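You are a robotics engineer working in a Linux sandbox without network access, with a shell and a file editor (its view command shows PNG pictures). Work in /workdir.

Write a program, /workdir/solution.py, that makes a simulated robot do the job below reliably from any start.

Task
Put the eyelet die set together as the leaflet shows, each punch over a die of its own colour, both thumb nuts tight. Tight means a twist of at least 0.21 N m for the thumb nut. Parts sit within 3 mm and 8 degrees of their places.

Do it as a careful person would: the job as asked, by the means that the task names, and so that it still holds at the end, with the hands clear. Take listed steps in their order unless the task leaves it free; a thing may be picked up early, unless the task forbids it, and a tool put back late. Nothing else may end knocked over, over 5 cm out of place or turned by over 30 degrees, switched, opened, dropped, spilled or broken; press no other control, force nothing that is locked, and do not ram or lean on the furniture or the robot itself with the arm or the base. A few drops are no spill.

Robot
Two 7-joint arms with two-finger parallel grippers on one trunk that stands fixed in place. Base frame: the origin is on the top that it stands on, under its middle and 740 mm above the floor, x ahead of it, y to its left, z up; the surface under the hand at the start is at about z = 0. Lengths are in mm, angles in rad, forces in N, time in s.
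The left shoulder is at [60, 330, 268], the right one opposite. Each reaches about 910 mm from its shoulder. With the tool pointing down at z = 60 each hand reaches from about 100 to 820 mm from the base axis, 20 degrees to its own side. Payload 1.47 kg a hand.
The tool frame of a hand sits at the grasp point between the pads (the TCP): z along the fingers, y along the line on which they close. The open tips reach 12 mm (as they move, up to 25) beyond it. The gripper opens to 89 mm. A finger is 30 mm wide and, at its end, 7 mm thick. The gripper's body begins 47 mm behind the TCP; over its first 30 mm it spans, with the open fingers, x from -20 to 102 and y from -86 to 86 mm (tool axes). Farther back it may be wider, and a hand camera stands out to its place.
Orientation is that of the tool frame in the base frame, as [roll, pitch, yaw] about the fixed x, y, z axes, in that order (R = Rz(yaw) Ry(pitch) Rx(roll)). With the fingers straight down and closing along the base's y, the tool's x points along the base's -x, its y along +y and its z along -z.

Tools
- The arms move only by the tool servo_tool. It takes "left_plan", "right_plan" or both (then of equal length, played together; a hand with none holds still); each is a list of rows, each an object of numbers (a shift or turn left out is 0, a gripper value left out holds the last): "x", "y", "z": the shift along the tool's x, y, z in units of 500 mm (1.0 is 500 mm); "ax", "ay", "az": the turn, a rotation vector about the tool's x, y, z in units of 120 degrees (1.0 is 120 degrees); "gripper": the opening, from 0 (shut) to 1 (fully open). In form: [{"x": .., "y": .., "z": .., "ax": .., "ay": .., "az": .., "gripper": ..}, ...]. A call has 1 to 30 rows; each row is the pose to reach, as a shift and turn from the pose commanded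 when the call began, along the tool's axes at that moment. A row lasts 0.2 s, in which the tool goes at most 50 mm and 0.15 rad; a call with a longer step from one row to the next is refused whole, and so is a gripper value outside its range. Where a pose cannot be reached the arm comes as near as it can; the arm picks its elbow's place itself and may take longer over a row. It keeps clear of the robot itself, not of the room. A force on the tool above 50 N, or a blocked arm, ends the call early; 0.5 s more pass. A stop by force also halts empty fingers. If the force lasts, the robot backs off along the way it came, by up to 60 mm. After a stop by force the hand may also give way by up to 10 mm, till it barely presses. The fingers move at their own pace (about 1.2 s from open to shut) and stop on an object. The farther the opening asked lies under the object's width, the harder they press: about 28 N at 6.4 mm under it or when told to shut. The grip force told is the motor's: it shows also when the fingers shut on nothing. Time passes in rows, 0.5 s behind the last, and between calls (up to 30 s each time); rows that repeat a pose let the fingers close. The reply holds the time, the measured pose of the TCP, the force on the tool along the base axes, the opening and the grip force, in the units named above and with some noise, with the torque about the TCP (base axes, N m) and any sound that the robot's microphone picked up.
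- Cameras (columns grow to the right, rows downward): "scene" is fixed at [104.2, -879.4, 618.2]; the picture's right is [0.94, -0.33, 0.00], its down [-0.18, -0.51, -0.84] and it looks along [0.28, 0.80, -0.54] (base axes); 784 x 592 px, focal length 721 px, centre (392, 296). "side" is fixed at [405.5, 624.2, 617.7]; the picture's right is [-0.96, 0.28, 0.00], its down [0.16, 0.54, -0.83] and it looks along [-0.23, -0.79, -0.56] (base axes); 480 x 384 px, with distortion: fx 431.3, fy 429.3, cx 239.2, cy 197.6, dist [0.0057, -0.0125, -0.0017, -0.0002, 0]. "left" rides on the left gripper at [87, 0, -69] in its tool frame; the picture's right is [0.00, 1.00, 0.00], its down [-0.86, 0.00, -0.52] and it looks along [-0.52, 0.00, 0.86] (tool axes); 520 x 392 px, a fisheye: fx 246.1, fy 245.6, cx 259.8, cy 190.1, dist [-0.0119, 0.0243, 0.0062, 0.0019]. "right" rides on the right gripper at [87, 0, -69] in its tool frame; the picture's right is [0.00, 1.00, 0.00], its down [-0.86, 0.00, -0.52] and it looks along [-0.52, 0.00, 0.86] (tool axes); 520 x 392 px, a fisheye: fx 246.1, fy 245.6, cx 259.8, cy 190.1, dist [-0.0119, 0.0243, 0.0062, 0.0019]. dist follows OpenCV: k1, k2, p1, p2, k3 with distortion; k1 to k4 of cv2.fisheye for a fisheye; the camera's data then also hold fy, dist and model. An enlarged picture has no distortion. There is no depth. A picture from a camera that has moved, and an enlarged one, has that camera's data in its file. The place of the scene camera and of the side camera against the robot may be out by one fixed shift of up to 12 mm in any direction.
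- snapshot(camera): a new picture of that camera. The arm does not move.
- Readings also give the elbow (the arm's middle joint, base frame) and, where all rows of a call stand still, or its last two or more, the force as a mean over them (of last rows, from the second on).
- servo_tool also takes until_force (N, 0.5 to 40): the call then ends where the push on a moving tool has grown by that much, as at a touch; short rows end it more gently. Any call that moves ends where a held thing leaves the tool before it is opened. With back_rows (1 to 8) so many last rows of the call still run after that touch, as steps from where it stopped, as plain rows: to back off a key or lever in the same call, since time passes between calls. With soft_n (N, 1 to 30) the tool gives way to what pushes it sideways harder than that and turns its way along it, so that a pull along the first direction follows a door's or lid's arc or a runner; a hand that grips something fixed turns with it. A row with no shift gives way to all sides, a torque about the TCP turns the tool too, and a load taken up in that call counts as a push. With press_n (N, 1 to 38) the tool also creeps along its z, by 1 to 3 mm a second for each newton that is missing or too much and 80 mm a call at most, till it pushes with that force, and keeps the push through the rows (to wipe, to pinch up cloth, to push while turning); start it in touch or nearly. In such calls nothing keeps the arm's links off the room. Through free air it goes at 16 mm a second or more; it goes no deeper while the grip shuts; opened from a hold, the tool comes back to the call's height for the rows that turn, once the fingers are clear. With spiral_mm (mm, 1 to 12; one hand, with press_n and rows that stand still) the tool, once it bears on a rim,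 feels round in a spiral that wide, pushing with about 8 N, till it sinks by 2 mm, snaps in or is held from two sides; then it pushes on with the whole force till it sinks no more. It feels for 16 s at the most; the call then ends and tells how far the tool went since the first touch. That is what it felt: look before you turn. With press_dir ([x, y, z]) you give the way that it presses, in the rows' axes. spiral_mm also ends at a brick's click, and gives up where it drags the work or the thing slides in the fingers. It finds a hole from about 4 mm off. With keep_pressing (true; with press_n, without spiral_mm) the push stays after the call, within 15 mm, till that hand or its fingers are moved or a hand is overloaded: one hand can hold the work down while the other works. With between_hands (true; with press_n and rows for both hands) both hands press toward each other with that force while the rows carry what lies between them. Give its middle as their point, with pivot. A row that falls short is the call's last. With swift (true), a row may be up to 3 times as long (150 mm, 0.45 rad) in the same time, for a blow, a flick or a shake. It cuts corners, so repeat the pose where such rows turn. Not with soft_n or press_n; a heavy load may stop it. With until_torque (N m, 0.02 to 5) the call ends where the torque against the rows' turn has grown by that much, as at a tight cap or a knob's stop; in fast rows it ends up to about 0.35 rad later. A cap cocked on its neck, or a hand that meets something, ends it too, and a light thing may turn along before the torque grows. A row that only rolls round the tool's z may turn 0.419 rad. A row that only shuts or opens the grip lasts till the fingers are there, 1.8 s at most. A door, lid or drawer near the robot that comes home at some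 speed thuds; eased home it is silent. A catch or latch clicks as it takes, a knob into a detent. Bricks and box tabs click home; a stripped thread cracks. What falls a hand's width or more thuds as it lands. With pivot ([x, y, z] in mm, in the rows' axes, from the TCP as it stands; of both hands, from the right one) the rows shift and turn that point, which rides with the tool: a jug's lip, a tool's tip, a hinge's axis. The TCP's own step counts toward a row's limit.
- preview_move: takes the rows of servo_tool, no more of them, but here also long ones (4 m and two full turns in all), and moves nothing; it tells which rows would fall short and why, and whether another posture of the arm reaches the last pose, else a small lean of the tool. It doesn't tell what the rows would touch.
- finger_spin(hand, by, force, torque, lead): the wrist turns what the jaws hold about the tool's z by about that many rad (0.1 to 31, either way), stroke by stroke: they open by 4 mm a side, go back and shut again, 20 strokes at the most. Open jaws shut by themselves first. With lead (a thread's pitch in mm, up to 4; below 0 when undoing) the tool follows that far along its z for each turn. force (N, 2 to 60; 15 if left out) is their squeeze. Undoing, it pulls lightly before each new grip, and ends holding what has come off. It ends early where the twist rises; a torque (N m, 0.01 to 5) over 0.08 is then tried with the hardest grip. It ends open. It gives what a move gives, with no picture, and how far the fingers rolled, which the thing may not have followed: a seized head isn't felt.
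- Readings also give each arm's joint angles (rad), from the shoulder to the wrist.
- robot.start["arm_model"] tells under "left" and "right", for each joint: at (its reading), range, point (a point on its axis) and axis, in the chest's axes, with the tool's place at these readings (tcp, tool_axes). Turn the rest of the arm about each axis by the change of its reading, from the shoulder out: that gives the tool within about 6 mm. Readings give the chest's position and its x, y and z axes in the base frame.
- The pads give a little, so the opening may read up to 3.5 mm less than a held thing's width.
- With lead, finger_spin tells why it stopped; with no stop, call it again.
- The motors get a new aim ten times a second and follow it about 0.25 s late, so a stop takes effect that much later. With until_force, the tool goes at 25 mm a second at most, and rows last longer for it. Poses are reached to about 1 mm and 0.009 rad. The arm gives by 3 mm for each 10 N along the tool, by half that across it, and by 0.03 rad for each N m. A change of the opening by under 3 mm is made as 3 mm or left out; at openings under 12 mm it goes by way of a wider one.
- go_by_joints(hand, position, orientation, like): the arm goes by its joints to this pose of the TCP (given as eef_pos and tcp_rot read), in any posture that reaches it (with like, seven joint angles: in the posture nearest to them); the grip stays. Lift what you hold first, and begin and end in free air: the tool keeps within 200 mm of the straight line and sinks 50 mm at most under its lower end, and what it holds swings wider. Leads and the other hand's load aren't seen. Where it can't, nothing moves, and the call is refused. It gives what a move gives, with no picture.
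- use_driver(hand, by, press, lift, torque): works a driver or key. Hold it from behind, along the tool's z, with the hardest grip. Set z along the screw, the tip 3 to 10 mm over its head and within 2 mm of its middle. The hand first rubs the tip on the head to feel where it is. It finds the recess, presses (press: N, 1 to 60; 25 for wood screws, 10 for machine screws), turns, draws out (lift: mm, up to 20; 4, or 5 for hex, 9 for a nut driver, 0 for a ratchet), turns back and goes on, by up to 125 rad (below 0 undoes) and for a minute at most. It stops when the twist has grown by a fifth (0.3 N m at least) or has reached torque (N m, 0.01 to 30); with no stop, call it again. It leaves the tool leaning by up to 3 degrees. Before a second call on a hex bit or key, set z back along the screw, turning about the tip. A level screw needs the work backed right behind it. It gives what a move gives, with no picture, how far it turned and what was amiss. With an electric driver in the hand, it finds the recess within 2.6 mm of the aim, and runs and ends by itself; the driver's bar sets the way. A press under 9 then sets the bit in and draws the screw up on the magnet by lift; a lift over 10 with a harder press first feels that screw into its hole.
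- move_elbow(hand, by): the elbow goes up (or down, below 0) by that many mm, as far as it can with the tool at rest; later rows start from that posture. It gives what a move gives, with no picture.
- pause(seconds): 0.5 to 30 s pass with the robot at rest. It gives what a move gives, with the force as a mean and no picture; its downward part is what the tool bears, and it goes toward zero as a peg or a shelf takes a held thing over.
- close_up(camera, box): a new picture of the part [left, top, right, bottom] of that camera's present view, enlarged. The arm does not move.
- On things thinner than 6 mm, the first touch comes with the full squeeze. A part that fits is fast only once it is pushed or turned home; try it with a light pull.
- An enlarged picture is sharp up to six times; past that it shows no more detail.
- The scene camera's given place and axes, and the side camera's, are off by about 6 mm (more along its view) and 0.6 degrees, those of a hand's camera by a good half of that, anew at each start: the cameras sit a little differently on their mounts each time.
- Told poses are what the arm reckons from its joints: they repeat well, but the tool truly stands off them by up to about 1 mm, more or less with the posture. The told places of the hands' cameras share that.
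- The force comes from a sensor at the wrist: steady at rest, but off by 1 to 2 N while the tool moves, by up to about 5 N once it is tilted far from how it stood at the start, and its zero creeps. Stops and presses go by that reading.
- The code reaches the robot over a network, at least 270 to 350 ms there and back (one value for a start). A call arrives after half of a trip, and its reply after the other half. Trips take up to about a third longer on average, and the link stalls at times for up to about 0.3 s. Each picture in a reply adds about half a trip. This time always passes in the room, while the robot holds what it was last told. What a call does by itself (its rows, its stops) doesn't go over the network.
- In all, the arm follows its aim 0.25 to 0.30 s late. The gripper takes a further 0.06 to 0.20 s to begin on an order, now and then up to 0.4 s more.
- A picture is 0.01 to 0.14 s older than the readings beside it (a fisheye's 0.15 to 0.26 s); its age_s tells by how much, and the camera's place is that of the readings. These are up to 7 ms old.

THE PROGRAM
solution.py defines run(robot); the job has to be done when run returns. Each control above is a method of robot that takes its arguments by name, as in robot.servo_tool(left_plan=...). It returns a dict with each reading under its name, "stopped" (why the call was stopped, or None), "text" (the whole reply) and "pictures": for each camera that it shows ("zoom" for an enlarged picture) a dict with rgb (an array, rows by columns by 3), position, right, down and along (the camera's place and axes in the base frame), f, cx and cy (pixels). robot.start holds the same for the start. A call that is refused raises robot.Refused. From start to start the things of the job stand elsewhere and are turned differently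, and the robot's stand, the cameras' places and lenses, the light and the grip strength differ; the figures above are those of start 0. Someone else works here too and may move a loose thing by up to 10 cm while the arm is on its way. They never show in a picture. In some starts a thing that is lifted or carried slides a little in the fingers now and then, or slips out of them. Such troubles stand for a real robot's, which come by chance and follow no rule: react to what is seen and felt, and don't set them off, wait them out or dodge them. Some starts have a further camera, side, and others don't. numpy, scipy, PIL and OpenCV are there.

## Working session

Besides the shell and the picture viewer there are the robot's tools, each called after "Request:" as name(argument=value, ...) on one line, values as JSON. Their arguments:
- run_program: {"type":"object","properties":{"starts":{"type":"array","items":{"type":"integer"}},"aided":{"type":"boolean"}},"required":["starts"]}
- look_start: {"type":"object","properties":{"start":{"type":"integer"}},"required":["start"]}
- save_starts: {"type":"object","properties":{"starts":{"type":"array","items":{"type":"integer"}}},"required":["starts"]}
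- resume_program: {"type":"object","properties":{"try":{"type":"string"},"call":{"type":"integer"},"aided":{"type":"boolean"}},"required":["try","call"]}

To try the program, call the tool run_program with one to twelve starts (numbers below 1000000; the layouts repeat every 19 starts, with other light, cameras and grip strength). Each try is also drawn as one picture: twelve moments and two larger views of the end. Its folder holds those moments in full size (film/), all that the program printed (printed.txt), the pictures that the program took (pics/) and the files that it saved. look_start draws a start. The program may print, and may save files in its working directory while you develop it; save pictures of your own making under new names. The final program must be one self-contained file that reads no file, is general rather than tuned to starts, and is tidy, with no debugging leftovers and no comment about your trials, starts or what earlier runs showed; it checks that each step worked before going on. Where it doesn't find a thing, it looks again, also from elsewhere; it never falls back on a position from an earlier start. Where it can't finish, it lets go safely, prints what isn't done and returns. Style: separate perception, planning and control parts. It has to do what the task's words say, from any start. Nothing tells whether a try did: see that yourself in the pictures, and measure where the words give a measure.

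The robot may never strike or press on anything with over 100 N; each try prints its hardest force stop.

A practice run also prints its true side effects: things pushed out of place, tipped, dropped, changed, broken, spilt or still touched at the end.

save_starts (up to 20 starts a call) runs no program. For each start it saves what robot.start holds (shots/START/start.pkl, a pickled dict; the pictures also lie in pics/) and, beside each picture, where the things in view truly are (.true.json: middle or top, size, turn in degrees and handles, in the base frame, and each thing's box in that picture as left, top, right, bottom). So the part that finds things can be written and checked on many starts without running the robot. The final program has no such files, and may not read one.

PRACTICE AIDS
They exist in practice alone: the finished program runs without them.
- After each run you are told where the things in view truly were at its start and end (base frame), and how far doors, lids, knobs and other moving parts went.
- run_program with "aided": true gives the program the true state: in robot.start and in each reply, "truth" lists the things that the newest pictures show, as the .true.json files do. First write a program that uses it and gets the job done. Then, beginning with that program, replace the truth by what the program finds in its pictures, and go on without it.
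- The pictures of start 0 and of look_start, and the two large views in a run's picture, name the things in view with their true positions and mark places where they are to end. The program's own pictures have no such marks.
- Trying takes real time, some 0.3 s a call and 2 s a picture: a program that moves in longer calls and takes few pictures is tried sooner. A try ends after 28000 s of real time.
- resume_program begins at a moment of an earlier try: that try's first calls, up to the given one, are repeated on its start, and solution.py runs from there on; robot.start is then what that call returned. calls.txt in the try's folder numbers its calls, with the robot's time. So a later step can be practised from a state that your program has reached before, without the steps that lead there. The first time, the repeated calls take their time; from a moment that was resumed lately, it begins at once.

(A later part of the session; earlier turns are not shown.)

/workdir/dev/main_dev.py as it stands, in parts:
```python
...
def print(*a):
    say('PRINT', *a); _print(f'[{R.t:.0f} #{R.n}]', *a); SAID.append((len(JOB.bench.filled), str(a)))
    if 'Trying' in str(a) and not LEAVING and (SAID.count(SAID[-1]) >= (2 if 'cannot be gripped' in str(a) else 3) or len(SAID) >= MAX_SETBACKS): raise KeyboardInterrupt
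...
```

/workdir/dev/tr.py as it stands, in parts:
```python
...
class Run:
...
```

```bash
cd /workdir; cat src/34_bench.py; cat dev/main_dev.py; cat dev/build.py; cat dev/tr.py
```

```text
def credit(part):
    """The evidence for a part, less if it matches as poorly as chance likenesses do."""
    return part.evidence * ramp(part.match, *((0.3, 0.6) if part.shape.is_round else (0.2, 0.4)))


def is_convincing(part):
    return credit(part) > 25


def coarse_clues(views):
    return [Clues(view, 3, screens=TRUNK) for view in views]


class Bench:
    """What is known of the things on the bench, and of how far the die set has got."""

    AREA = ((20, 640), (-660, 480))

    def __init__(self):
        self.leaflets, self.boards, self.parts = [], [], []
        self.shoe, self.filled = None, ()

    @property
    def die_set(self):
        return Thing(assembled(self.filled), self.shoe)

    @property
    def standing(self):
        """All that is larger than a round part."""
        plates = [part for part in self.parts if not part.shape.is_round]
        return self.leaflets + self.boards + [self.die_set] * (self.shoe is not None) + plates

    @property
    def border(self):
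        """The y at which the things of the job next door begin."""
        heels = [board.centre[1] + 95 for board in self.boards if board.shape is HEEL_BOARD]
        return min(heels, default=self.AREA[1][1])

    def ranked(self, shape):
        return sorted((part for part in self.parts if part.shape is shape), key=credit)[::-1]

    def loose(self, shape):
        """The parts of a kind that are really there; beyond those missing, only the plainest."""
        missing = (sum(seat.shape is shape for seat in SEATS)
                   - sum(seat.shape is shape for seat in self.filled))
        return [part for rank, part in enumerate(self.ranked(shape))
                if rank < missing and is_convincing(part) or credit(part) > 100]

    def obstacles(self, without=None):
        """All that the arm has to keep clear of."""
        things = self.standing + [part for shape in ROUND_PARTS for part in self.loose(shape)]
        solids = solids_of(thing for thing in things
                           if thing is not without and thing.shape is not LEAFLET)
        solids += [solid.grown([3, 10, 3]) for solid in solids_of(self.leaflets)] or [BACKDROP]
        next_door = box((150, 900), (self.border, 1200), (0, 100))
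        return [TABLE, WALL, *TRUNK, *SHOULDERS, next_door] + solids

    def candidates(self, seat):
        """The likeliest parts for the seat; any that have ended up on the shoe come first."""
        parts = self.loose(seat.shape)
        on_shoe = [part for part in parts
                   if self.die_set.solids[0].distance(part.centre * [1, 1, 0]) < 1]
        return on_shoe or parts or self.ranked(seat.shape)[:1]

    def take(self, part):
        """Strike a part that is now in the hand off the list, and mere likenesses of it too."""
        others = [other for other in self.loose(part.shape) if other is not part]
        self.parts = [other for other in self.parts if other.shape is not part.shape] + others

    def forget(self, part):
        self.parts = [other for other in self.parts if other is not part]

    def find_die_set(self, views, area):
        """Look for the die set in the area; returns whether it is there."""
        found = find_large(assembled(self.filled), coarse_clues(views), area, [])
        if found:
            self.shoe = found.pose
        return found is not None

    def take_stock(self, views):
        """Find everything anew in a survey of the whole bench."""
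        all_clues = coarse_clues(views)
        self.leaflets, self.boards, self.parts = find_leaflets(all_clues), [], []
        for shape in (TOOL_BOARD, HEEL_BOARD, *self.missing_plates(), RACK):
            self.add_large(shape, all_clues, self.AREA)
        self.update_round_parts(views, self.AREA, 1.0)

    def missing_plates(self):
        known = [item.shape for item in self.parts + list(self.filled)]
        return [shape for shape in PLATES if shape not in known]

    def add_large(self, shape, all_clues, area):
        found = find_large(shape, all_clues, area, self.standing)
        if found:
            (self.parts if shape in PLATES else self.boards).append(found)

    def update(self, views, point, half_width, tolerance):
        """Find anew what lies around the point."""
        area = square_around(point, half_width)
        for thing in self.standing:
            if thing.shape is not LEAFLET and near_solids(thing.solids, point, half_width):
                self.follow(thing, views)
        for shape in self.missing_plates():
            self.add_large(shape, coarse_clues(views), area)
        self.update_round_parts(views, area, tolerance)

    def follow(self, thing, views):
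        """Correct the pose of a large thing, even if it has been moved."""
        others = [other for other in self.standing if other.shape is not thing.shape]
        freedom = LOOSE_PLATE if thing.shape in PLATES else FLAT
        fit = refine(thing, views, freedom / 2, solids_of(others), COARSE_TO_FINE[1:-1])
        if fit.match < 0.3 and fit.evidence < -60:
            area = square_around(thing.centre, 130)
            fit = find_large(thing.shape, coarse_clues(views), area, others)
        if fit is None:
            self.forget(thing)
        elif fit.match > 0.3 and thing.shape is assembled(self.filled):
            self.shoe = fit.pose
        elif fit.match > 0.3:
            thing.pose, thing.match, thing.evidence = fit.pose, fit.match, fit.evidence

    def update_round_parts(self, views, area, tolerance):
        area = area[0], (area[1][0], min(area[1][1], max(self.border, area[1][0] + 10)))
        before = [part for part in self.parts
                  if part.shape.is_round and lies_within(part.centre, area)]
        seated = [Thing(seat.shape, self.shoe @ seat.pose) for seat in self.filled
                  if seat.shape.is_round]
        found = find_round_parts(views, area, self.standing, solids_of(seated), before, tolerance)
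        self.parts = [part for part in self.parts if part not in before]
        others = solids_of(part for part in self.parts if part.shape.is_round)
        self.parts += [part for part in found
                       if lies_within(part.centre, area) and not sinks_into(part, others)]

    def inspect(self, part, views):
        """The part as close views of it show it, or None if it is not there."""
        expected = part.centre
        self.update(views, expected, 50, 0.5)
        rivals = [other for other in self.parts
                  if other.shape is part.shape and norm(other.centre - expected) < 30]
        self.parts = [other for other in self.parts if other not in rivals or is_convincing(other)]
        found = min(filter(is_convincing, rivals), default=None,
                    key=lambda other: norm(other.centre - expected))
        if found and not found.shape.is_round:
            others = solids_of(other for other in self.standing if other is not found)
            found.pose = slide_and_flip(found, views, LOOSE_PLATE, others, (-9, 0, 9)).pose
        return found


def calibrate(camera, die_set, views):
    """Find how the camera sits on its mount from varied views of the die set; returns its fit."""
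    camera.mount[:] = np.eye(4)
    reaches = np.repeat(COARSE_TO_FINE, [1, 2, 2, 1, 1, 1, 1, 2])
    return refine(die_set, views, 1.25 * FLAT, TRUNK, reaches, mount=camera.mount)


def fit_die_set(die_set, views, occluders):
    """The die set as it appears from where the hand is, with the arm's own small errors."""
    guesses = [die_set.pose @ shift(x, y) for x, y in ((0, 0), (5, 5), (5, -5), (-5, 5), (-5, -5))]
    return likeliest([refine(Thing(die_set.shape, guess), views, NEARLY_FLAT, TRUNK + occluders,
                             COARSE_TO_FINE) for guess in guesses])


def fingers_at(tool, gap):
    return [solid.moved(tool) for solid in finger_solids(gap)]


def fit_in_hand(part, view, occluders, just_gripped):
    """The part between the pads, which keep it from moving in any way but along them.

    When just gripped it is still at its known height; later on it can only have slid up or down.
    """
    tool = view.tool
    in_plane = unit(Z - tool[:3, 1] * tool[2, 1])
    pivot = frame_along(in_plane, np.cross(tool[:3, 1], in_plane), part.centre)
    across, upward = (2.5, 0.5) if just_gripped else (0.6, 1.5)
    freedom = [across, 0.4, upward, 0.015, 0.12, 0.015]
    slides = [(x, 0) for x in (0, -4, 4)] if just_gripped else [(0, z) for z in (0, -4, -8, 4)]
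    fits = []
    for (x, z), angle in itertools.product(slides, (0, -0.2, 0.2) if part.shape.is_round else [0]):
        guess = pivot @ shift(x, 0, z) @ turn(Y, angle) @ inverse(pivot) @ part.pose
        fit = refine(Thing(part.shape, guess), [view], freedom, occluders,
                     (2, 1.5, 1, 0.7, 0.5, 0.35, 0.3), pivot)
        fits.append(replace(fit, evidence=fit.evidence - 4 * bool(x or z or angle)))
    return best_fit(fits)


def fit_at_seat(die_set, seat, views):
    """The part in its seat, or on its way down to it."""
    place = die_set.pose @ seat.pose
    heights = np.arange(0, min(seat.depth, 60) + 1, 3.0)
    freedom = [0.6, 0.6, 2, 0.04, 0.04, 0.01]
    return likeliest([refine(Thing(seat.shape, place @ shift(z=height)), views, freedom,
                             die_set.solids, (1.5, 1, 0.7, 0.5)) for height in heights])
class Rec:
    def __init__(s, robot, start, calls):
        s._r, s.start, s.Refused, s.log, s.t, s.n, s.truth, s.npic = robot, start, robot.Refused, [], start.get('t', 0), calls, {}, 0
        s.lines, s.trace, s.points = [], [], []
        s.note(robot.start)
    def note(s, r):
        s.newest = r.get('truth') or []
    def __getattr__(s, name):
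        f = getattr(s._r, name)
        def call(**kw):
            s.n += 1
            try: r = f(**kw)
            except s.Refused as e:
                s.log.append((s.n, name, kw, ('refused', str(e)))); say('REFUSED', name, str(e)[:300]); raise
            c = dict(r); c['pictures'] = {k: {a: b for a, b in v.items() if a != 'rgb'} for k, v in (r.get('pictures') or {}).items()}
            s.log.append((s.n, name, kw, c)); s.t = r.get('t', s.t); s.last = r
            if name == 'close_up': s.npic += 1; s.note(r)
            elif r.get('stopped') or 'sound' in r.get('text', ''):
                side = 'left' if 'left_plan' in kw or kw.get('hand') == 'left' else 'right'
                say('   stop:', str(r.get('stopped'))[:90], np.array(r[side + '_eef_pos']), 'F', r[side + '_ft_force'], 'M', r[side + '_moment'], 'gap', r[side + '_finger_gap'], [l for l in r['text'].splitlines() if 'sound' in l])
            return r
        return call
    def save(s):
        st = dict(s.start); st['pictures'] = {k: {a: b for a, b in v.items() if a != 'rgb'} for k, v in (st.get('pictures') or {}).items()}
        pickle.dump(dict(start=st, log=s.log, trace=s.trace, points=s.points), open('rec.pkl', 'wb'))
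        open('log.txt', 'w').write('\n'.join(s.lines) + '\n')
def say(*a): R.lines.append(f"[{R.t:.0f} #{R.n} p{R.npic}] " + ' '.join(str(x) for x in a))
def tag(t): return 'None' if t is None else f"{t.shape.name}{np.round(t.centre, 1)} tilt{np.degrees(np.arccos(np.clip(t.pose[2, 2], -1, 1))):.1f} m{t.match:.2f} t{t.tint:.2f} e{t.evidence:.0f}" + vs_truth(t)
_NAMES = {'spring': 'die spring', 'collar': 'nylon collar'}
def vs_truth(t):
    c = [x for x in R.newest if x['name'] == _NAMES.get(t.shape.name, t.shape.name)]
    if not c: return ''
    centre = apply(t.pose, [0, 0, 60.25]) if t.shape.name == 'die shoe' else t.centre
    x = min(c, key=lambda x: norm(centre - x['centre']))
    return f" | d{centre - x['centre']} tilt{x.get('tilt')}" + ('' if t.shape.is_round else f" dyaw{(np.degrees(np.arctan2(t.pose[1, 0], t.pose[0, 0])) - x['yaw'] + 180) % 360 - 180:.2f}")
def traced(owner, name, show=None, keep=True, before=None):
    f = owner[name] if isinstance(owner, dict) else getattr(owner, name)
    def g(*a, **k):
        if before: say(before(*a, **k))
        args, n, t0 = enc((a, k)) if keep else None, R.n, time.process_time()
        r = f(*a, **k)
        if keep: R.trace.append((name, n, args, enc(r)))
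        if show: say(f'  {name}', show(r, *a, **k), f'({time.process_time() - t0:.0f}s)' * (time.process_time() - t0 > 1.5))
        return r
    owner.__setitem__(name, g) if isinstance(owner, dict) else setattr(owner, name, g)
def move_text(m):
    if m is None: return 'NONE'
    g = m.grip; lean = np.degrees(np.arctan2(-g.held[0, 2], -g.held[2, 2]))
    return f"c{m.cost:.0f} lean{lean:.0f} held{g.held[:3, 3]} w{g.width} g{g.cost:.0f} p{m.pick.cost:.0f} way{len(m.pick.way)} gap+{m.pick.gap - g.width:.0f}" + ('' if m.rest is None else f' REST{m.rest[:3, 3]} tilt{np.degrees(np.arccos(np.clip(m.rest[2, 2], -1, 1))):.0f}')
def hand_text(r, part, view, *a):
    rel = lambda t: apply(inverse(view.tool), t.centre)
    return tag(r) + f' moved{rel(r) - rel(part)} rot{np.degrees(norm(np.cross(r.pose[:3, 2], part.pose[:3, 2]))):.1f}'
def instrument():
    G = globals(); view = Arm.view
    def view2(self, *a, **k):
        v = view(self, *a, **k); v.index, v.side = R.npic - 1, self.side; return v
    Arm.view = view2
    traced(Bench, 'find_die_set', lambda r, b, *a: tag(b.die_set) if r else r)
    traced(Bench, 'take_stock', lambda r, b, *a: f'{len(b.leaflets)} leaflets {[x.shape.name for x in b.boards]} ' + ' '.join(f'{p.shape.name}:{p.evidence:.0f}' for p in b.parts))
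    traced(Bench, 'inspect', lambda r, *a: tag(r))
    traced(Bench, 'update')
    traced(G, 'calibrate', lambda r, *a: tag(r))
    traced(G, 'fit_die_set', lambda r, d, *a: tag(r) + f' moved{r.pose[:3, 3] - d.pose[:3, 3]}')
    traced(G, 'fit_in_hand', hand_text)
    traced(G, 'fit_at_seat', lambda r, *a: tag(r[0]) + f' error {r[1]:.1f}')
    traced(G, 'plan_move', lambda r, arm, *a: arm.side + ' ' + move_text(r))
    traced(G, 'plan_stroke', None, False)
    for name in EXTRA_TRACES:
        if name in G: traced(G, name, lambda r, *a, **k: tag(r) if isinstance(r, Thing) else str(r)[:200])
    traced(Job, 'fill', keep=False, before=lambda j, seat: f'FILL {seat.shape.name} {seat.place[0]}')
    traced(Job, 'tighten', keep=False, before=lambda j, seat: f'TIGHTEN {seat.place[0]}')
    traced(Job, 'survey', keep=False, before=lambda j: 'SURVEY')
    traced(Worker, 'look_around', keep=False, before=lambda w, p: f'look_around {p}')
    traced(Worker, 'insert', lambda r, w, seat, place, drop: f'drop {drop} at{(inverse(place) @ w.arm.pose @ w.arm.grip.held)[:3, 3]} F{w.arm.force}', keep=False)
    traced(Arm, 'roll', lambda r, arm, angle, step, **k: f'{angle:.2f} {k} -> {r} j7 {arm.joints[6]:.2f} F{arm.force} M{arm.moment} gap{arm.gap}', keep=False)
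    traced(Arm, 'swing', lambda r, *a: r, keep=False)
    recover = Worker.recover
    def recover2(w):
        R.points.append((R.n, R.t, enc(dict(bench=w.bench, arms=w.arms, side=w.arm.side, way_back=w.way_back, disturbed=w.disturbed, surveys=JOB.surveys, tight=list(JOB.tight)))))
        R.save(); return recover(w)
    Worker.recover = recover2
EXTRA_TRACES = []
_print = print
SAID = []
def print(*a):
    say('PRINT', *a); _print(f'[{R.t:.0f} #{R.n}]', *a); SAID.append((len(JOB.bench.filled), str(a)))
    if 'Trying' in str(a) and not LEAVING and (SAID.count(SAID[-1]) >= (2 if 'cannot be gripped' in str(a) else 3) or len(SAID) >= MAX_SETBACKS): raise KeyboardInterrupt
LEAVING = False
_Job = Job
def run(robot):
    global R, JOB, T0
    T0 = time.time()
    state = RESUME and pickle.loads(zlib.decompress(base64.b64decode(RESUME)))
    start = dict(robot.start)
    if state:
        start = {**state['start'], **{k: v for k, v in start.items() if k != 'pictures'}}
        for side in ('left', 'right'): start['pictures'][side]['rgb'] = np.zeros((392, 520, 3), np.uint8)
    R = Rec(robot, start, state['n'] if state else 0); instrument()
    JOB = job = Job(R)
    if state:
        s = dec(state['state'], R); w = job.worker
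        w.bench = job.bench = s['bench']; w.way_back, w.disturbed, job.surveys, job.tight = s['way_back'], s['disturbed'], s['surveys'], set(s['tight'])
        for arm, old in zip(w.arms, s['arms']):
            arm.grip, arm.troubles, arm.camera = old.grip, old.troubles, old.camera
            if arm.side == s['side']: w.arm = arm
        survey = job.survey
        def skip(): job.survey = survey; return True
        if job.bench.shoe is not None: job.survey = skip
    if STOP_AFTER is not None: globals()['STEPS_ALL'] = STEPS
    fill = job.fill
    def fill2(seat):
        if STOP_AFTER is not None and len(job.bench.filled) >= STOP_AFTER or R.t > TIME_LIMIT: raise KeyboardInterrupt
        return fill(seat)
    job.fill = fill2
    try:
        job.work()
    except KeyboardInterrupt: print('dev stop')
    except Exception: say(traceback.format_exc()); _print(traceback.format_exc()[-350:])
    globals()['LEAVING'] = True
    try:
        job.worker.disturbed.clear(); job.persist(job.leave)
        _print('filled', len(job.bench.filled), 'tight', len(job.tight), 't', R.t, 'calls', R.n, 'cpu', round(time.process_time()), 'real', round(time.time() - T0))
    except Exception: say(traceback.format_exc()); _print(traceback.format_exc()[-350:])
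    R.save()
"""build.py lib | build.py final | build.py dev [stop=N] [limit=T] [resume=RUNFOLDER:CALL]"""
import sys,glob,pickle,zlib,base64
parts=[open(f).read().strip('\n') for f in sorted(glob.glob('/workdir/src/*.py'))]
lib='\n\n\n'.join(parts)+'\n'
open('/workdir/build/lib.py','w').write(lib+open('/workdir/dev/trace.py').read())
mode=sys.argv[1]; opt=dict(a.split('=') for a in sys.argv[2:])
if mode=='lib': sys.exit()
out=lib
if mode=='dev':
    blob=None
    if 'resume' in opt:
        f,n=opt['resume'].split(':'); d=pickle.load(open(f'/workdir/runs/{f}/rec.pkl','rb'))
        p=[p for p in d['points'] if p[0]<=int(n)][-1]; print('resume at call',p[0],'t',p[1])
        st={k:v for k,v in d['start'].items() if k not in('truth','text')}
        blob=base64.b64encode(zlib.compress(pickle.dumps(dict(start=st,n=p[0],state=p[2])))).decode()
    out+='\n\n'+open('/workdir/dev/trace.py').read()+open('/workdir/dev/main_dev.py').read()
    out+=f"STOP_AFTER={opt.get('stop')}\nTIME_LIMIT={opt.get('limit',4000)}\nRESUME={blob!r}\nMAX_SETBACKS={opt.get('setbacks',12)}\n"
open('/workdir/solution.py','w').write(out)
compile(out,'solution.py','exec')
print(len(out.splitlines()),'lines')
"""load a traced run"""
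from data import *
import time
class Run:
    def __init__(s,name):
        s.f=glob.glob(f'/workdir/runs/{name}*')[0] if '_' not in name else f'/workdir/runs/{name}'
        s.d=pickle.load(open(s.f+'/rec.pkl','rb')); s.start=s.d['start']; s.log={l[0]:l for l in s.d['log']}
        s.files=sorted(glob.glob(s.f+'/pics/*_zoom.png'),key=lambda p:int(p.split('/')[-1].split('_')[0]))
    def image(s,i): return cv2.imread(s.files[i])[:,:,::-1].copy()
    def calls(s,name): return [(n,a,r) for k,n,a,r in s.d['trace'] if k==name]
    def get(s,name,n,k=0):
        _,a,r=[c for c in s.calls(name) if c[0]>=n][k]; return S.dec(a,s)[0],S.dec(r,s)
    def truth(s,n): return [l for l in s.d['log'] if l[0]<=n and l[1]=='close_up'][-1][3].get('truth',[])
```

```bash
cd /workdir; ls runs/029_start17; for r in 029_start13 029_start17; do echo == $r; grep -v "swing\|plan_move" runs/$r/log.txt | awk '/FILL thumb nut/{f=1} f' | grep -v "roll -" | cut -c1-190; done
```

```text
calls.txt
film
film.png
log.txt
pics
printed.txt
rec.pkl
solution.py
== 029_start13
[1273 #614 p216] FILL thumb nut -75
[1288 #620 p219]   inspect thumb nut[214.6  78.8   7.5] tilt0.0 m0.74 t0.99 e261 
[1303 #626 p221]   fit_in_hand thumb nut[213.7  78.9   7. ] tilt0.3 m0.76 t0.98 e68 moved[-0.59  0.19  0.08] rot0.3 
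[1308 #629 p222]   fit_in_hand thumb nut[190.5 -76.2 139.5] tilt0.3 m0.59 t1.00 e62 moved[-0.05  0.02  0.07] rot0.2 
[1308 #630 p223]   fit_die_set die shoe[265.9 -69.   60.2] tilt0.3 m0.72 t0.49 e678 | d[-0.15 -0.99  0.19] tilt0 dyaw0.73 moved[-0.72  1.1  -0.06] 
[1314 #633 p224]   fit_in_hand thumb nut[191.9 -75.7 136.5] tilt0.2 m0.56 t0.98 e57 moved[-0.05  0.01  0.04] rot0.1 
[1314 #634 p225]   fit_die_set die shoe[265.9 -69.2  59.9] tilt0.2 m0.72 t0.41 e645 | d[-0.11 -1.16 -0.13] tilt0 dyaw0.72 moved[-0.02 -0.3  -0.38] 
[1319 #636 p225]    stop: stopped in row 5 (left hand): the force on the tool changed by as much as was asked; the c [191.3 -74.3 141.9] F [-0.5, 0.9, 0.3] M [-0.06, -0.07, 0.02] gap 29.5 []
[1319 #636 p225]   insert drop -2 at[-0.23  0.47  0.3 ] F[-0.5  0.9  0.3] 
[1339 #644 p227]   fit_die_set die shoe[264.5 -68.9  61. ] tilt0.2 m0.66 t0.52 e635 | d[-1.47 -0.94  1.04] tilt0 dyaw0.70 moved[-1.47  0.16  0.79] (2s)
[1339 #644 p227]   fit_at_seat thumb nut[190.5 -74.8 122.1] tilt1.9 m0.73 t1.00 e187 error 1.4 
[1339 #644 p227] FILL thumb nut 75
[1354 #650 p230]   inspect thumb nut[361.6  80.7   7.5] tilt0.0 m0.78 t0.99 e277 
[1369 #656 p232]   fit_in_hand thumb nut[361.2  81.6   6.9] tilt0.4 m0.77 t1.00 e71 moved[-0.92  0.15  0.21] rot0.2 
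[1377 #659 p233]   fit_in_hand thumb nut[339.2 -67.4 138.2] tilt0.2 m0.62 t0.98 e65 moved[-0.08  0.02  0.06] rot0.2 
[1377 #660 p234]   fit_die_set die shoe[265.8 -69.9  64.3] tilt0.2 m0.62 t0.30 e439 | d[-0.21 -1.87 -0.17] tilt0 dyaw0.82 moved[ 1.4  -0.94 -0.42] 
[1382 #663 p235]   fit_in_hand thumb nut[340.7 -68.3 136.2] tilt0.2 m0.64 t0.99 e69 moved[-0.06  0.03  0.02] rot0.1 
[1382 #664 p236]   fit_die_set die shoe[266.1 -69.9  64.7] tilt0.1 m0.64 t0.43 e506 | d[ 0.09 -1.9   0.18] tilt0 dyaw0.82 moved[ 0.4  -0.05 -0.07] 
[1389 #666 p236]    stop: stopped in row 5 (left hand): the force on the tool changed by as much as was asked; the c [340.9 -67.9 141.5] F [-0.7, 0.8, 0.1] M [-0.08, -0.05, 0.0] gap 29.5 []
[1389 #666 p236]   insert drop -2 at[-0.32  0.02 -0.44] F[-0.7  0.8  0.1] 
[1412 #678 p238]   fit_die_set die shoe[266.2 -70.1  63.9] tilt0.3 m0.72 t0.30 e786 | d[ 0.24 -2.02 -0.55] tilt0 dyaw0.75 moved[ 0.09  0.1  -0.8 ] (2s)
[1412 #678 p238]   fit_at_seat thumb nut[341.2 -68.7 120.9] tilt0.7 m0.71 t0.89 e168 error 0.8 
[1412 #678 p238] TIGHTEN -75
[1426 #682 p239]   fit_die_set die shoe[265.8 -68.8  64.2] tilt0.1 m0.67 t0.47 e624 | d[-0.16 -0.75 -0.31] tilt0 dyaw0.88 moved[-0.28  1.05 -0.56] 
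[1436 #685 p239]   roll 4.71 {'until_torque': 0.12} -> False j7 -2.36 F[-0.3 -1.2 -2.5] M[-0.08 -0.14 -0.02] gap29.3 
[1449 #690 p239]   roll 4.71 {'until_torque': 0.12} -> False j7 -2.36 F[ 0.3  3.  -0.1] M[-0.09 -0.06  0.04] gap28.8 
[1461 #695 p239]   roll 4.71 {'until_torque': 0.12} -> False j7 -2.37 F[ 0.7  2.7 -0.2] M[-0.07 -0.05  0.04] gap28.8 
[1474 #700 p239]   roll 4.71 {'until_torque': 0.12} -> False j7 -2.36 F[ 0.3 -1.  -1.1] M[-0.08 -0.08 -0.01] gap28.8 
[1487 #705 p239]   roll 4.71 {'until_torque': 0.12} -> False j7 -2.36 F[-1.5  4.2 -0.2] M[-0.21 -0.08  0.04] gap28.8 
[1499 #710 p239]   roll 4.71 {'until_torque': 0.12} -> False j7 -2.36 F[ 2.9  2.  -0.2] M[-0.19 -0.21  0.03] gap28.8 
[1511 #715 p239]   roll 4.71 {'until_torque': 0.12} -> False j7 -2.37 F[ 0.7  3.3 -0.3] M[-0.13 -0.07  0.04] gap28.8 
[1524 #720 p239]    stop: stopped in row 16 (left hand): the torque grew by the amount asked; the commanded pose is  [191.2 -75.2 132.7] F [-0.6, 1.9, -0.2] M [-0.09, -0.09, 0.05] gap 28.8 [
[1524 #720 p239]   roll 4.71 {'until_torque': 0.12} -> True j7 -2.36 F[-0.6  1.9 -0.2] M[-0.09 -0.09  0.05] gap28.8 
[1537 #725 p239]    stop: stopped in row 12 (left hand): the torque grew by the amount asked; the commanded pose is  [190.1 -75.3 134.3] F [-1.5, 1.2, 0.2] M [-0.09, -0.1, 0.07] gap 29.3 []
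[1537 #725 p239]   roll 1.40 {'until_torque': 0.27} -> True j7 1.83 F[-1.5  1.2  0.2] M[-0.09 -0.1   0.07] gap29.3 
[1540 #727 p239] TIGHTEN 75
[1544 #730 p240]   fit_die_set die shoe[265.9 -69.4  64.5] tilt0.1 m0.60 t0.43 e449 | d[-0.12 -1.41 -0.02] tilt0 dyaw0.94 moved[-0.06 -0.69 -0.27] 
[1552 #733 p240]    stop: stopped in row 3 (left hand): the torque grew by the amount asked; the commanded pose is n [340.3 -68.8 133.7] F [-0.7, 0.7, 1.5] M [-0.04, -0.09, 0.0] gap 28.8 []
[1552 #733 p240]   roll 4.71 {'until_torque': 0.12} -> True j7 2.12 F[-0.7  0.7  1.5] M[-0.04 -0.09  0.  ] gap28.8 
[1564 #738 p240]   roll 1.40 {'until_torque': 0.27} -> False j7 1.03 F[-4.   1.8 -0.3] M[-0.03 -0.03  0.12] gap29.5 
[1579 #743 p240]   roll 1.40 {'until_torque': 0.27} -> False j7 1.03 F[-0.5  0.7 -0.1] M[-0.08 -0.07  0.1 ] gap28.8 
[1594 #748 p240]   roll 1.40 {'until_torque': 0.27} -> False j7 1.03 F[ 0.5  0.  -0.3] M[-0.08 -0.07  0.08] gap29.5 
[1610 #753 p240]   roll 1.40 {'until_torque': 0.27} -> False j7 1.03 F[ 0.6 -0.9 -2.6] M[-0.09 -0.05  0.05] gap28.8 
[1619 #758 p240]    stop: stopped in row 3 (left hand): the torque grew by the amount asked; the commanded pose is n [340.5 -69.2 134.3] F [-0.7, 0.3, -0.3] M [-0.06, -0.12, -0.1] gap 29.5 [
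[1619 #758 p240]   roll 1.40 {'until_torque': 0.27} -> True j7 2.36 F[-0.7  0.3 -0.3] M[-0.06 -0.12 -0.1 ] gap29.5 
[1622 #760 p240] TIGHTEN -75
[1625 #763 p241]   fit_die_set die shoe[265.8 -68.1  60.4] tilt0.1 m0.50 t0.39 e248 | d[-0.15 -0.13 -0.31] tilt0 dyaw0.81 moved[ 0.11  1.25 -0.56] 
[1632 #766 p241]    stop: stopped in row 2 (left hand): the torque grew by the amount asked; the commanded pose is n [191.1 -74.6 133.6] F [-1.6, 0.0, -0.4] M [-0.13, -0.15, 0.02] gap 29.3 [
[1632 #766 p241]   roll 4.71 {'until_torque': 0.12} -> True j7 2.33 F[-1.6  0.  -0.4] M[-0.13 -0.15  0.02] gap29.3 
[1639 #771 p241]    stop: stopped in row 2 (left hand): the torque grew by the amount asked; the commanded pose is n [191.  -74.4 134.3] F [-0.3, 0.4, -0.4] M [-0.1, -0.14, -0.01] gap 29.3 [
[1639 #771 p241]   roll 1.40 {'until_torque': 0.27} -> True j7 2.34 F[-0.3  0.4 -0.4] M[-0.1  -0.14 -0.01] gap29.3 
== 029_start17
[1120 #555 p214] FILL thumb nut -75
[1133 #561 p217]   inspect thumb nut[ 457.9 -233.     7.5] tilt0.0 m0.78 t1.00 e282 (2s)
[1148 #567 p219]   fit_in_hand thumb nut[ 456.9 -232.7    7. ] tilt0.1 m0.78 t1.00 e75 moved[-0.84  0.04 -0.05] rot0.1 
[1160 #571 p220]   fit_in_hand thumb nut[318.9 -29.4 139.9] tilt0.3 m0.69 t1.00 e78 moved[-0.09  0.01  0.11] rot0.1 
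[1160 #572 p221]   fit_die_set die shoe[ 327.9 -102.5   60.4] tilt0.1 m0.60 t0.49 e360 | d[-0.12  0.46  0.39] tilt0 dyaw-0.13 moved[-0.38  1.41  0.14] 
[1165 #575 p222]   fit_in_hand thumb nut[317.6 -28.2 136.3] tilt0.4 m0.67 t1.00 e75 moved[-0.06 -0.02  0.07] rot0.1 
[1165 #576 p223]   fit_die_set die shoe[ 327.7 -103.2   60.2] tilt0.1 m0.60 t0.50 e356 | d[-0.29 -0.17  0.21] tilt0 dyaw-0.24 moved[-0.19 -0.66 -0.04] 
[1170 #578 p223]    stop: stopped in row 5 (right hand): the force on the tool changed by as much as was asked; the  [317.2 -29.2 141.6] F [-0.1, -0.6, 1.1] M [0.1, -0.08, 0.01] gap 30.0 []
[1170 #578 p223]   insert drop -2 at[ 0.48  0.48 -0.08] F[-0.1 -0.6  1.1] 
[1188 #586 p225]   fit_die_set die shoe[ 327.7 -103.5   59.9] tilt0.1 m0.65 t0.57 e521 | d[-0.33 -0.55 -0.08] tilt0 dyaw-0.14 moved[-0.23 -0.28 -0.33] (2s)
[1188 #586 p225]   fit_at_seat thumb nut[317.4 -29.6 122.8] tilt0.4 m0.61 t1.00 e140 error 1.3 
[1188 #586 p225] FILL thumb nut 75
[1201 #592 p228]   inspect thumb nut[ 159.3 -112.8    7.5] tilt0.0 m0.80 t1.00 e277 (2s)
[1214 #598 p230]   fit_in_hand thumb nut[ 158.2 -112.1    6.9] tilt0.4 m0.82 t0.99 e77 moved[-0.8   0.02  0.74] rot0.4 
[1225 #602 p231]   fit_in_hand thumb nut[ 332.  -178.5  139.4] tilt0.4 m0.60 t0.98 e62 moved[-0.04 -0.02  0.1 ] rot0.3 
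[1225 #603 p232]   fit_die_set die shoe[ 327.8 -103.2   65. ] tilt0.0 m0.64 t0.52 e450 | d[-0.22 -0.21  0.45] tilt0 dyaw-0.17 moved[0.26 0.35 0.2 ] 
[1230 #606 p233]   fit_in_hand thumb nut[ 333.3 -178.6  136. ] tilt0.3 m0.61 t0.98 e65 moved[-0.02  0.02 -0.01] rot0.1 
[1230 #607 p234]   fit_die_set die shoe[ 328.1 -103.5   64.6] tilt0.1 m0.58 t0.50 e368 | d[ 0.12 -0.47  0.1 ] tilt0 dyaw-0.22 moved[ 0.34 -0.44 -0.15] 
[1235 #609 p234]    stop: stopped in row 5 (right hand): the force on the tool changed by as much as was asked; the  [ 332.4 -177.4  147.5] F [-0.5, -1.0, 1.1] M [0.11, -0.01, -0.01] gap 30.
[1239 #612 p234]    stop: stopped in row 4 (right hand): the force on the tool changed by as much as was asked; the  [ 333.8 -178.2  142.4] F [-0.7, -1.2, 0.7] M [0.16, -0.01, -0.01] gap 30.
[1239 #612 p234]   insert drop -2 at[ 0.41  1.31 -0.17] F[-0.7 -1.2  0.7] 
[1260 #623 p236]   fit_die_set die shoe[ 327.7 -103.6   64.2] tilt0.3 m0.80 t0.56 e980 | d[-0.24 -0.63 -0.3 ] tilt0 dyaw-0.11 moved[-0.09 -0.17 -0.55] (2s)
[1260 #623 p236]   fit_at_seat thumb nut[ 333.3 -178.6  121.8] tilt0.2 m0.69 t1.00 e174 error 0.8 
[1260 #623 p236] TIGHTEN -75
[1272 #627 p237]   fit_die_set die shoe[ 327.7 -103.5   64.8] tilt0.1 m0.64 t0.58 e494 | d[-0.32 -0.47  0.33] tilt0 dyaw-0.06 moved[-0.45  0.27  0.08] 
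[1282 #630 p237]   roll 4.71 {'until_torque': 0.12} -> False j7 2.33 F[-2.7 -1.5  0.8] M[ 0.11 -0.05  0.01] gap29.7 
[1294 #635 p237]   roll 4.71 {'until_torque': 0.12} -> False j7 2.33 F[0.5 1.  0.8] M[ 0.07 -0.05 -0.03] gap29.7 
[1306 #640 p237]   roll 4.71 {'until_torque': 0.12} -> False j7 2.31 F[ 0.7 -3.   1. ] M[ 0.05 -0.07  0.01] gap29.7 
[1318 #645 p237]   roll 4.71 {'until_torque': 0.12} -> False j7 2.31 F[0. 0. 1.] M[ 0.07 -0.03 -0.04] gap30.0 
[1331 #650 p237]   roll 4.71 {'until_torque': 0.12} -> False j7 2.31 F[0.7 0.6 0.8] M[ 0.1  -0.04 -0.04] gap30.0 
[1344 #655 p237]   roll 4.71 {'until_torque': 0.12} -> False j7 2.30 F[ 0.8  0.6 -1.5] M[ 0.12 -0.02 -0.04] gap30.0 
[1356 #660 p237]   roll 4.71 {'until_torque': 0.12} -> False j7 2.31 F[0.2 2.2 1.1] M[0.12 0.02 0.02] gap30.0 
[1370 #665 p237]    stop: stopped in row 16 (right hand): the torque grew by the amount asked; the commanded pose is [317.5 -29.9 133.7] F [0.1, -0.9, 1.0] M [0.06, -0.02, -0.04] gap 30.0 []
[1370 #665 p237]   roll 4.71 {'until_torque': 0.12} -> True j7 2.29 F[ 0.1 -0.9  1. ] M[ 0.06 -0.02 -0.04] gap30.0 
[1382 #670 p237]    stop: stopped in row 12 (right hand): the torque grew by the amount asked; the commanded pose is [317.6 -28.8 134.6] F [-0.3, -0.6, 1.2] M [0.08, -0.01, 0.04] gap 28.7 []
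[1382 #670 p237]   roll 1.40 {'until_torque': 0.27} -> True j7 -1.83 F[-0.3 -0.6  1.2] M[ 0.08 -0.01  0.04] gap28.7 
[1385 #672 p237] TIGHTEN 75
[1388 #675 p238]   fit_die_set die shoe[ 328.1 -103.2   64.8] tilt0.2 m0.49 t0.51 e221 | d[ 0.12 -0.21  0.34] tilt0 dyaw-0.31 moved[0.48 0.51 0.09] 
[1396 #678 p238]    stop: stopped in row 5 (right hand): the torque grew by the amount asked; the commanded pose is  [ 333.3 -178.1  133.7] F [0.3, -0.4, 1.4] M [0.06, -0.01, -0.05] gap 29.7
[1396 #678 p238]   roll 4.71 {'until_torque': 0.12} -> True j7 -1.31 F[ 0.3 -0.4  1.4] M[ 0.06 -0.01 -0.05] gap29.7 
[1409 #683 p238]   roll 1.40 {'until_torque': 0.27} -> False j7 -1.08 F[-0.2 -0.6  1.3] M[ 0.05 -0.02  0.1 ] gap29.7 
[1422 #688 p238]   roll 1.40 {'until_torque': 0.27} -> False j7 -1.08 F[-0.2 -0.5  1.4] M[ 0.03 -0.01  0.06] gap28.7 
[1435 #693 p238]   roll 1.40 {'until_torque': 0.27} -> False j7 -1.08 F[-0.2 -0.9  1.6] M[ 0.07 -0.02  0.07] gap29.7 
[1450 #698 p238]    stop: stopped in row 28 (right hand): the torque grew by the amount asked; the commanded pose is [ 333.4 -177.8  134.2] F [-0.6, 0.6, 1.3] M [0.11, -0.03, -0.07] gap 28.7
[1450 #698 p238]   roll 1.40 {'until_torque': 0.27} -> True j7 -1.13 F[-0.6  0.6  1.3] M[ 0.11 -0.03 -0.07] gap28.7 
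[1453 #700 p238] TIGHTEN -75
[1458 #703 p239]   fit_die_set die shoe[ 327.6 -103.4   61.2] tilt0.0 m0.49 t0.53 e220 | d[-0.42 -0.35  0.47] tilt0 dyaw-0.02 moved[-0.5  -0.34  0.22] 
[1464 #706 p239]    stop: stopped in row 2 (right hand): the torque grew by the amount asked; the commanded pose is  [317.7 -29.1 134.6] F [-0.4, -1.0, 1.4] M [0.11, -0.05, -0.08] gap 28.7 [
[1464 #706 p239]   roll 4.71 {'until_torque': 0.12} -> True j7 -2.36 F[-0.4 -1.   1.4] M[ 0.11 -0.05 -0.08] gap28.7 
[1470 #711 p239]    stop: stopped in row 3 (right hand): the torque grew by the amount asked; the commanded pose is  [317.7 -29.  134.6] F [0.2, -0.3, 1.4] M [0.14, 0.01, -0.22] gap 28.7 []
[1470 #711 p239]   roll 1.40 {'until_torque': 0.27} -> True j7 -2.34 F[ 0.2 -0.3  1.4] M[ 0.14  0.01 -0.22] gap28.7 
```

```bash
cd /workdir; grep -v "swing\|plan_move" runs/026_start18/log.txt | tail -32 | cut -c1-200; echo; for r in runs/02[3-9]*; do grep -h "fit_in_hand \(striker\|punch holder\|edge fence\)" $r/log.txt | awk '{for(i=1;i<=NF;i++) if($i ~ /^m0/) printf "%s:%s ", substr($5,1,2), $i}'; echo $r; done
```

```text
[1542 #736 p221] PRINT Trying again: the punch holder is not down in its seat
[1542 #736 p221] look_around [302.72 -47.96  71.  ]
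[1555 #744 p225] FILL punch holder 0
[1593 #750 p228]   inspect punch holder[335.4 -48.4  18.9] tilt1.6 m0.36 t1.00 e470 | d[ 0.44 -0.41  0.91] tilt35 dyaw179.98 (6s)
[1593 #750 p228] PRINT Trying again: the punch holder cannot be gripped where it lies
[1593 #750 p228] FILL punch holder 0
[1631 #756 p231]   inspect punch holder[335.8 -48.6  19.9] tilt1.6 m0.41 t1.00 e574 | d[ 0.78 -0.55  1.94] tilt35 dyaw0.01 (4s)
[1631 #756 p231] PRINT Trying again: the punch holder cannot be gripped where it lies
[1631 #756 p231] FILL punch holder 0
[1669 #762 p234]   inspect punch holder[335.4 -48.9  19.3] tilt0.5 m0.33 t1.00 e317 | d[ 0.44 -0.85  1.29] tilt35 dyaw180.00 (2s)
[1669 #762 p234] PRINT Trying again: the punch holder cannot be gripped where it lies
[1669 #762 p234] FILL punch holder 0
[1708 #768 p237]   inspect punch holder[335.3 -49.   18.6] tilt1.5 m0.37 t1.00 e488 | d[ 0.26 -1.02  0.59] tilt35 dyaw-0.00 (3s)
[1708 #768 p237] PRINT Trying again: the punch holder cannot be gripped where it lies
[1708 #768 p237] FILL punch holder 0
[1746 #774 p240]   inspect punch holder[335.4 -48.5  19.6] tilt0.7 m0.34 t1.00 e353 | d[ 0.39 -0.46  1.56] tilt35 dyaw-179.91 (2s)
[1746 #774 p240] PRINT Trying again: the punch holder cannot be gripped where it lies
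[1746 #774 p240] FILL punch holder 0
[1785 #780 p243]   inspect punch holder[335.2 -48.4  18.3] tilt2.8 m0.36 t1.00 e467 | d[ 0.18 -0.44  0.25] tilt35 dyaw0.02 (3s)
[1785 #780 p243] PRINT Trying again: the punch holder cannot be gripped where it lies
[1785 #780 p243] FILL punch holder 0
[1826 #787 p246]   inspect punch holder[335.6 -48.8  20.1] tilt0.1 m0.34 t1.00 e339 | d[ 0.61 -0.81  2.14] tilt35 dyaw-0.04 (2s)
[1826 #787 p246] PRINT Trying again: the punch holder cannot be gripped where it lies
[1826 #787 p246] FILL punch holder 0
[1864 #793 p249]   inspect punch holder[335.2 -48.8  18. ] tilt2.6 m0.35 t1.00 e458 | d[ 0.19 -0.77 -0.03] tilt35 dyaw-0.01 (3s)
[1864 #793 p249] PRINT Trying again: the punch holder cannot be gripped where it lies
[1864 #793 p249] FILL punch holder 0
[1904 #799 p252]   inspect punch holder[335.5 -49.2  18.3] tilt1.9 m0.33 t1.00 e318 | d[ 0.5  -1.15  0.33] tilt35 dyaw0.01 (3s)
[1904 #799 p252] PRINT Trying again: the punch holder cannot be gripped where it lies
[1904 #799 p252] FILL punch holder 0
[1943 #805 p255]   inspect punch holder[335.2 -48.8  18.3] tilt3.5 m0.37 t1.00 e492 | d[ 0.21 -0.83  0.29] tilt35 dyaw-0.04 (3s)
[1943 #805 p255] PRINT Trying again: the punch holder cannot be gripped where it lies

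runs/023_start0
runs/023_start1
runs/023_start11
runs/023_start14
runs/023_start15
runs/023_start16
runs/023_start18
runs/023_start2
runs/023_start5
runs/023_start6
runs/023_start7
runs/023_start8
runs/024_start0
runs/024_start4
runs/025_start4
runs/026_start0
ed:m0.82 ed:m0.78 ed:m0.82 pu:m0.89 pu:m0.89 pu:m0.88 pu:m0.84 pu:m0.88 pu:m0.90 pu:m0.90 pu:m0.84 pu:m0.89 pu:m0.90 pu:m0.86 pu:m0.83 pu:m0.86 pu:m0.85 pu:m0.87 pu:m0.89 pu:m0.89 pu:m0.89 pu:m0.84 pu:m0.89 pu:m0.82 pu:m0.84 pu:m0.88 pu:m0.82 pu:m0.86 pu:m0.90 pu:m0.88 pu:m0.87 pu:m0.87 pu:m0.83 pu:m0.81 runs/026_start18
runs/026_start2
runs/026_start9
runs/027_start9
pu:m0.89 pu:m0.89 pu:m0.90 runs/028_start18
ed:m0.68 ed:m0.66 ed:m0.74 pu:m0.89 pu:m0.86 pu:m0.85 st:m0.73 st:m0.76 st:m0.75 runs/029_start13
ed:m0.83 ed:m0.81 ed:m0.85 pu:m0.93 pu:m0.90 pu:m0.90 st:m0.84 st:m0.84 st:m0.83 runs/029_start17grep: runs/023_start0/log.txt: No such file or directory
grep: runs/023_start1/log.txt: No such file or directory
grep: runs/023_start11/log.txt: No such file or directory
grep: runs/023_start14/log.txt: No such file or directory
grep: runs/023_start15/log.txt: No such file or directory
grep: runs/023_start16/log.txt: No such file or directory
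grep: runs/023_start18/log.txt: No such file or directory
grep: runs/023_start2/log.txt: No such file or directory
grep: runs/023_start5/log.txt: No such file or directory
grep: runs/023_start6/log.txt: No such file or directory
grep: runs/023_start7/log.txt: No such file or directory
grep: runs/023_start8/log.txt: No such file or directory
grep: runs/027_start9/log.txt: No such file or directory
```

```bash
cd /workdir/dev; python3 -c "
from tr import *
r=Run('029_start17')
for n in (670,711): print(r.log[n][3]['text'][:700]); print()
"; cat t_dieset.py
```

```text
t: 1382.3
left_eef_pos: [270.9, 751.1, 309.2]
left_tcp_rot: [-3.142, 0.002, 0.784]
left_ft_force: [-0.1, 0.0, 0.3]
left_moment: [0.0, 0.0, 0.01]
left_finger_gap: 26.4
left_finger_force: 0.1
left_joint angles: [-1.456, -0.03, 0.344, 1.838, 0.01, 1.333, -0.33]
left_elbow: [81.9, 368.8, 561.9]
right_eef_pos: [317.6, -28.8, 134.6]
right_tcp_rot: [-3.138, 0.0, 2.69]
right_ft_force: [-0.3, -0.6, 1.2]
right_moment: [0.08, -0.01, 0.04]
right_finger_gap: 28.7
right_finger_force: 27.6
right_joint angles: [0.866, -0.105, -0.002, 2.447, 0.0, 0.803, -1.826]
right_elbow: [74.1, -314.1, 564.9]
right joints allow a turn about the tool's z of: [4.887, -1.222]
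chest position: [-0.1, -0.1, 268.0]
chest axes: [

t: 1470.5
left_eef_pos: [270.9, 751.1, 309.2]
left_tcp_rot: [-3.142, 0.002, 0.784]
left_ft_force: [0.0, -0.1, 0.3]
left_moment: [0.0, 0.01, 0.0]
left_finger_gap: 26.4
left_finger_force: 0.2
left_joint angles: [-1.454, -0.03, 0.344, 1.838, 0.01, 1.333, -0.33]
left_elbow: [81.9, 368.8, 561.9]
right_eef_pos: [317.7, -29.0, 134.6]
right_tcp_rot: [-3.138, 0.002, -3.073]
right_ft_force: [0.2, -0.3, 1.4]
right_moment: [0.14, 0.01, -0.22]
right_finger_gap: 28.7
right_finger_force: 28.2
right_joint angles: [0.848, -0.106, 0.016, 2.449, -0.002, 0.799, -2.344]
right_elbow: [72.9, -314.1, 565.1]
right joints allow a turn about the tool's z of: [5.411, -0.698]
chest position: [-0.1, -0.1, 268.0]
chest ax

from tr import *
def job(name):
    R=Run(name); out=[]
    for n,a,r in R.calls('fit_die_set'):
        (d,V,occ),old=S.dec(a,R)[0],S.dec(r,R)
        if old.tint==0 : continue
        t=[t for t in R.truth(n) if t['name']=='die shoe']
        if not t: continue
        new=S.fit_die_set(d,V,occ); c=np.array(t[0]['centre']); e=lambda f:np.r_[S.apply(f.pose,[0,0,60.25])-c,(np.degrees(np.arctan2(f.pose[1,0],f.pose[0,0]))-t[0]['yaw']+180)%360-180]
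        out.append(np.r_[n,len(V),e(old),e(new),old.match,new.match,old.evidence,new.evidence])
    o=np.array(out)
    for k in (1,2):
        m=o[:,1]==k; 
        print(name,k,m.sum(),'old',o[m,2:6].mean(0),o[m,2:6].std(0),'new',o[m,6:10].mean(0),o[m,6:10].std(0),'match min',o[m,10:12].min(0),'e min',o[m,12:].min(0))
for n in sys.argv[1:]: job(n)
```

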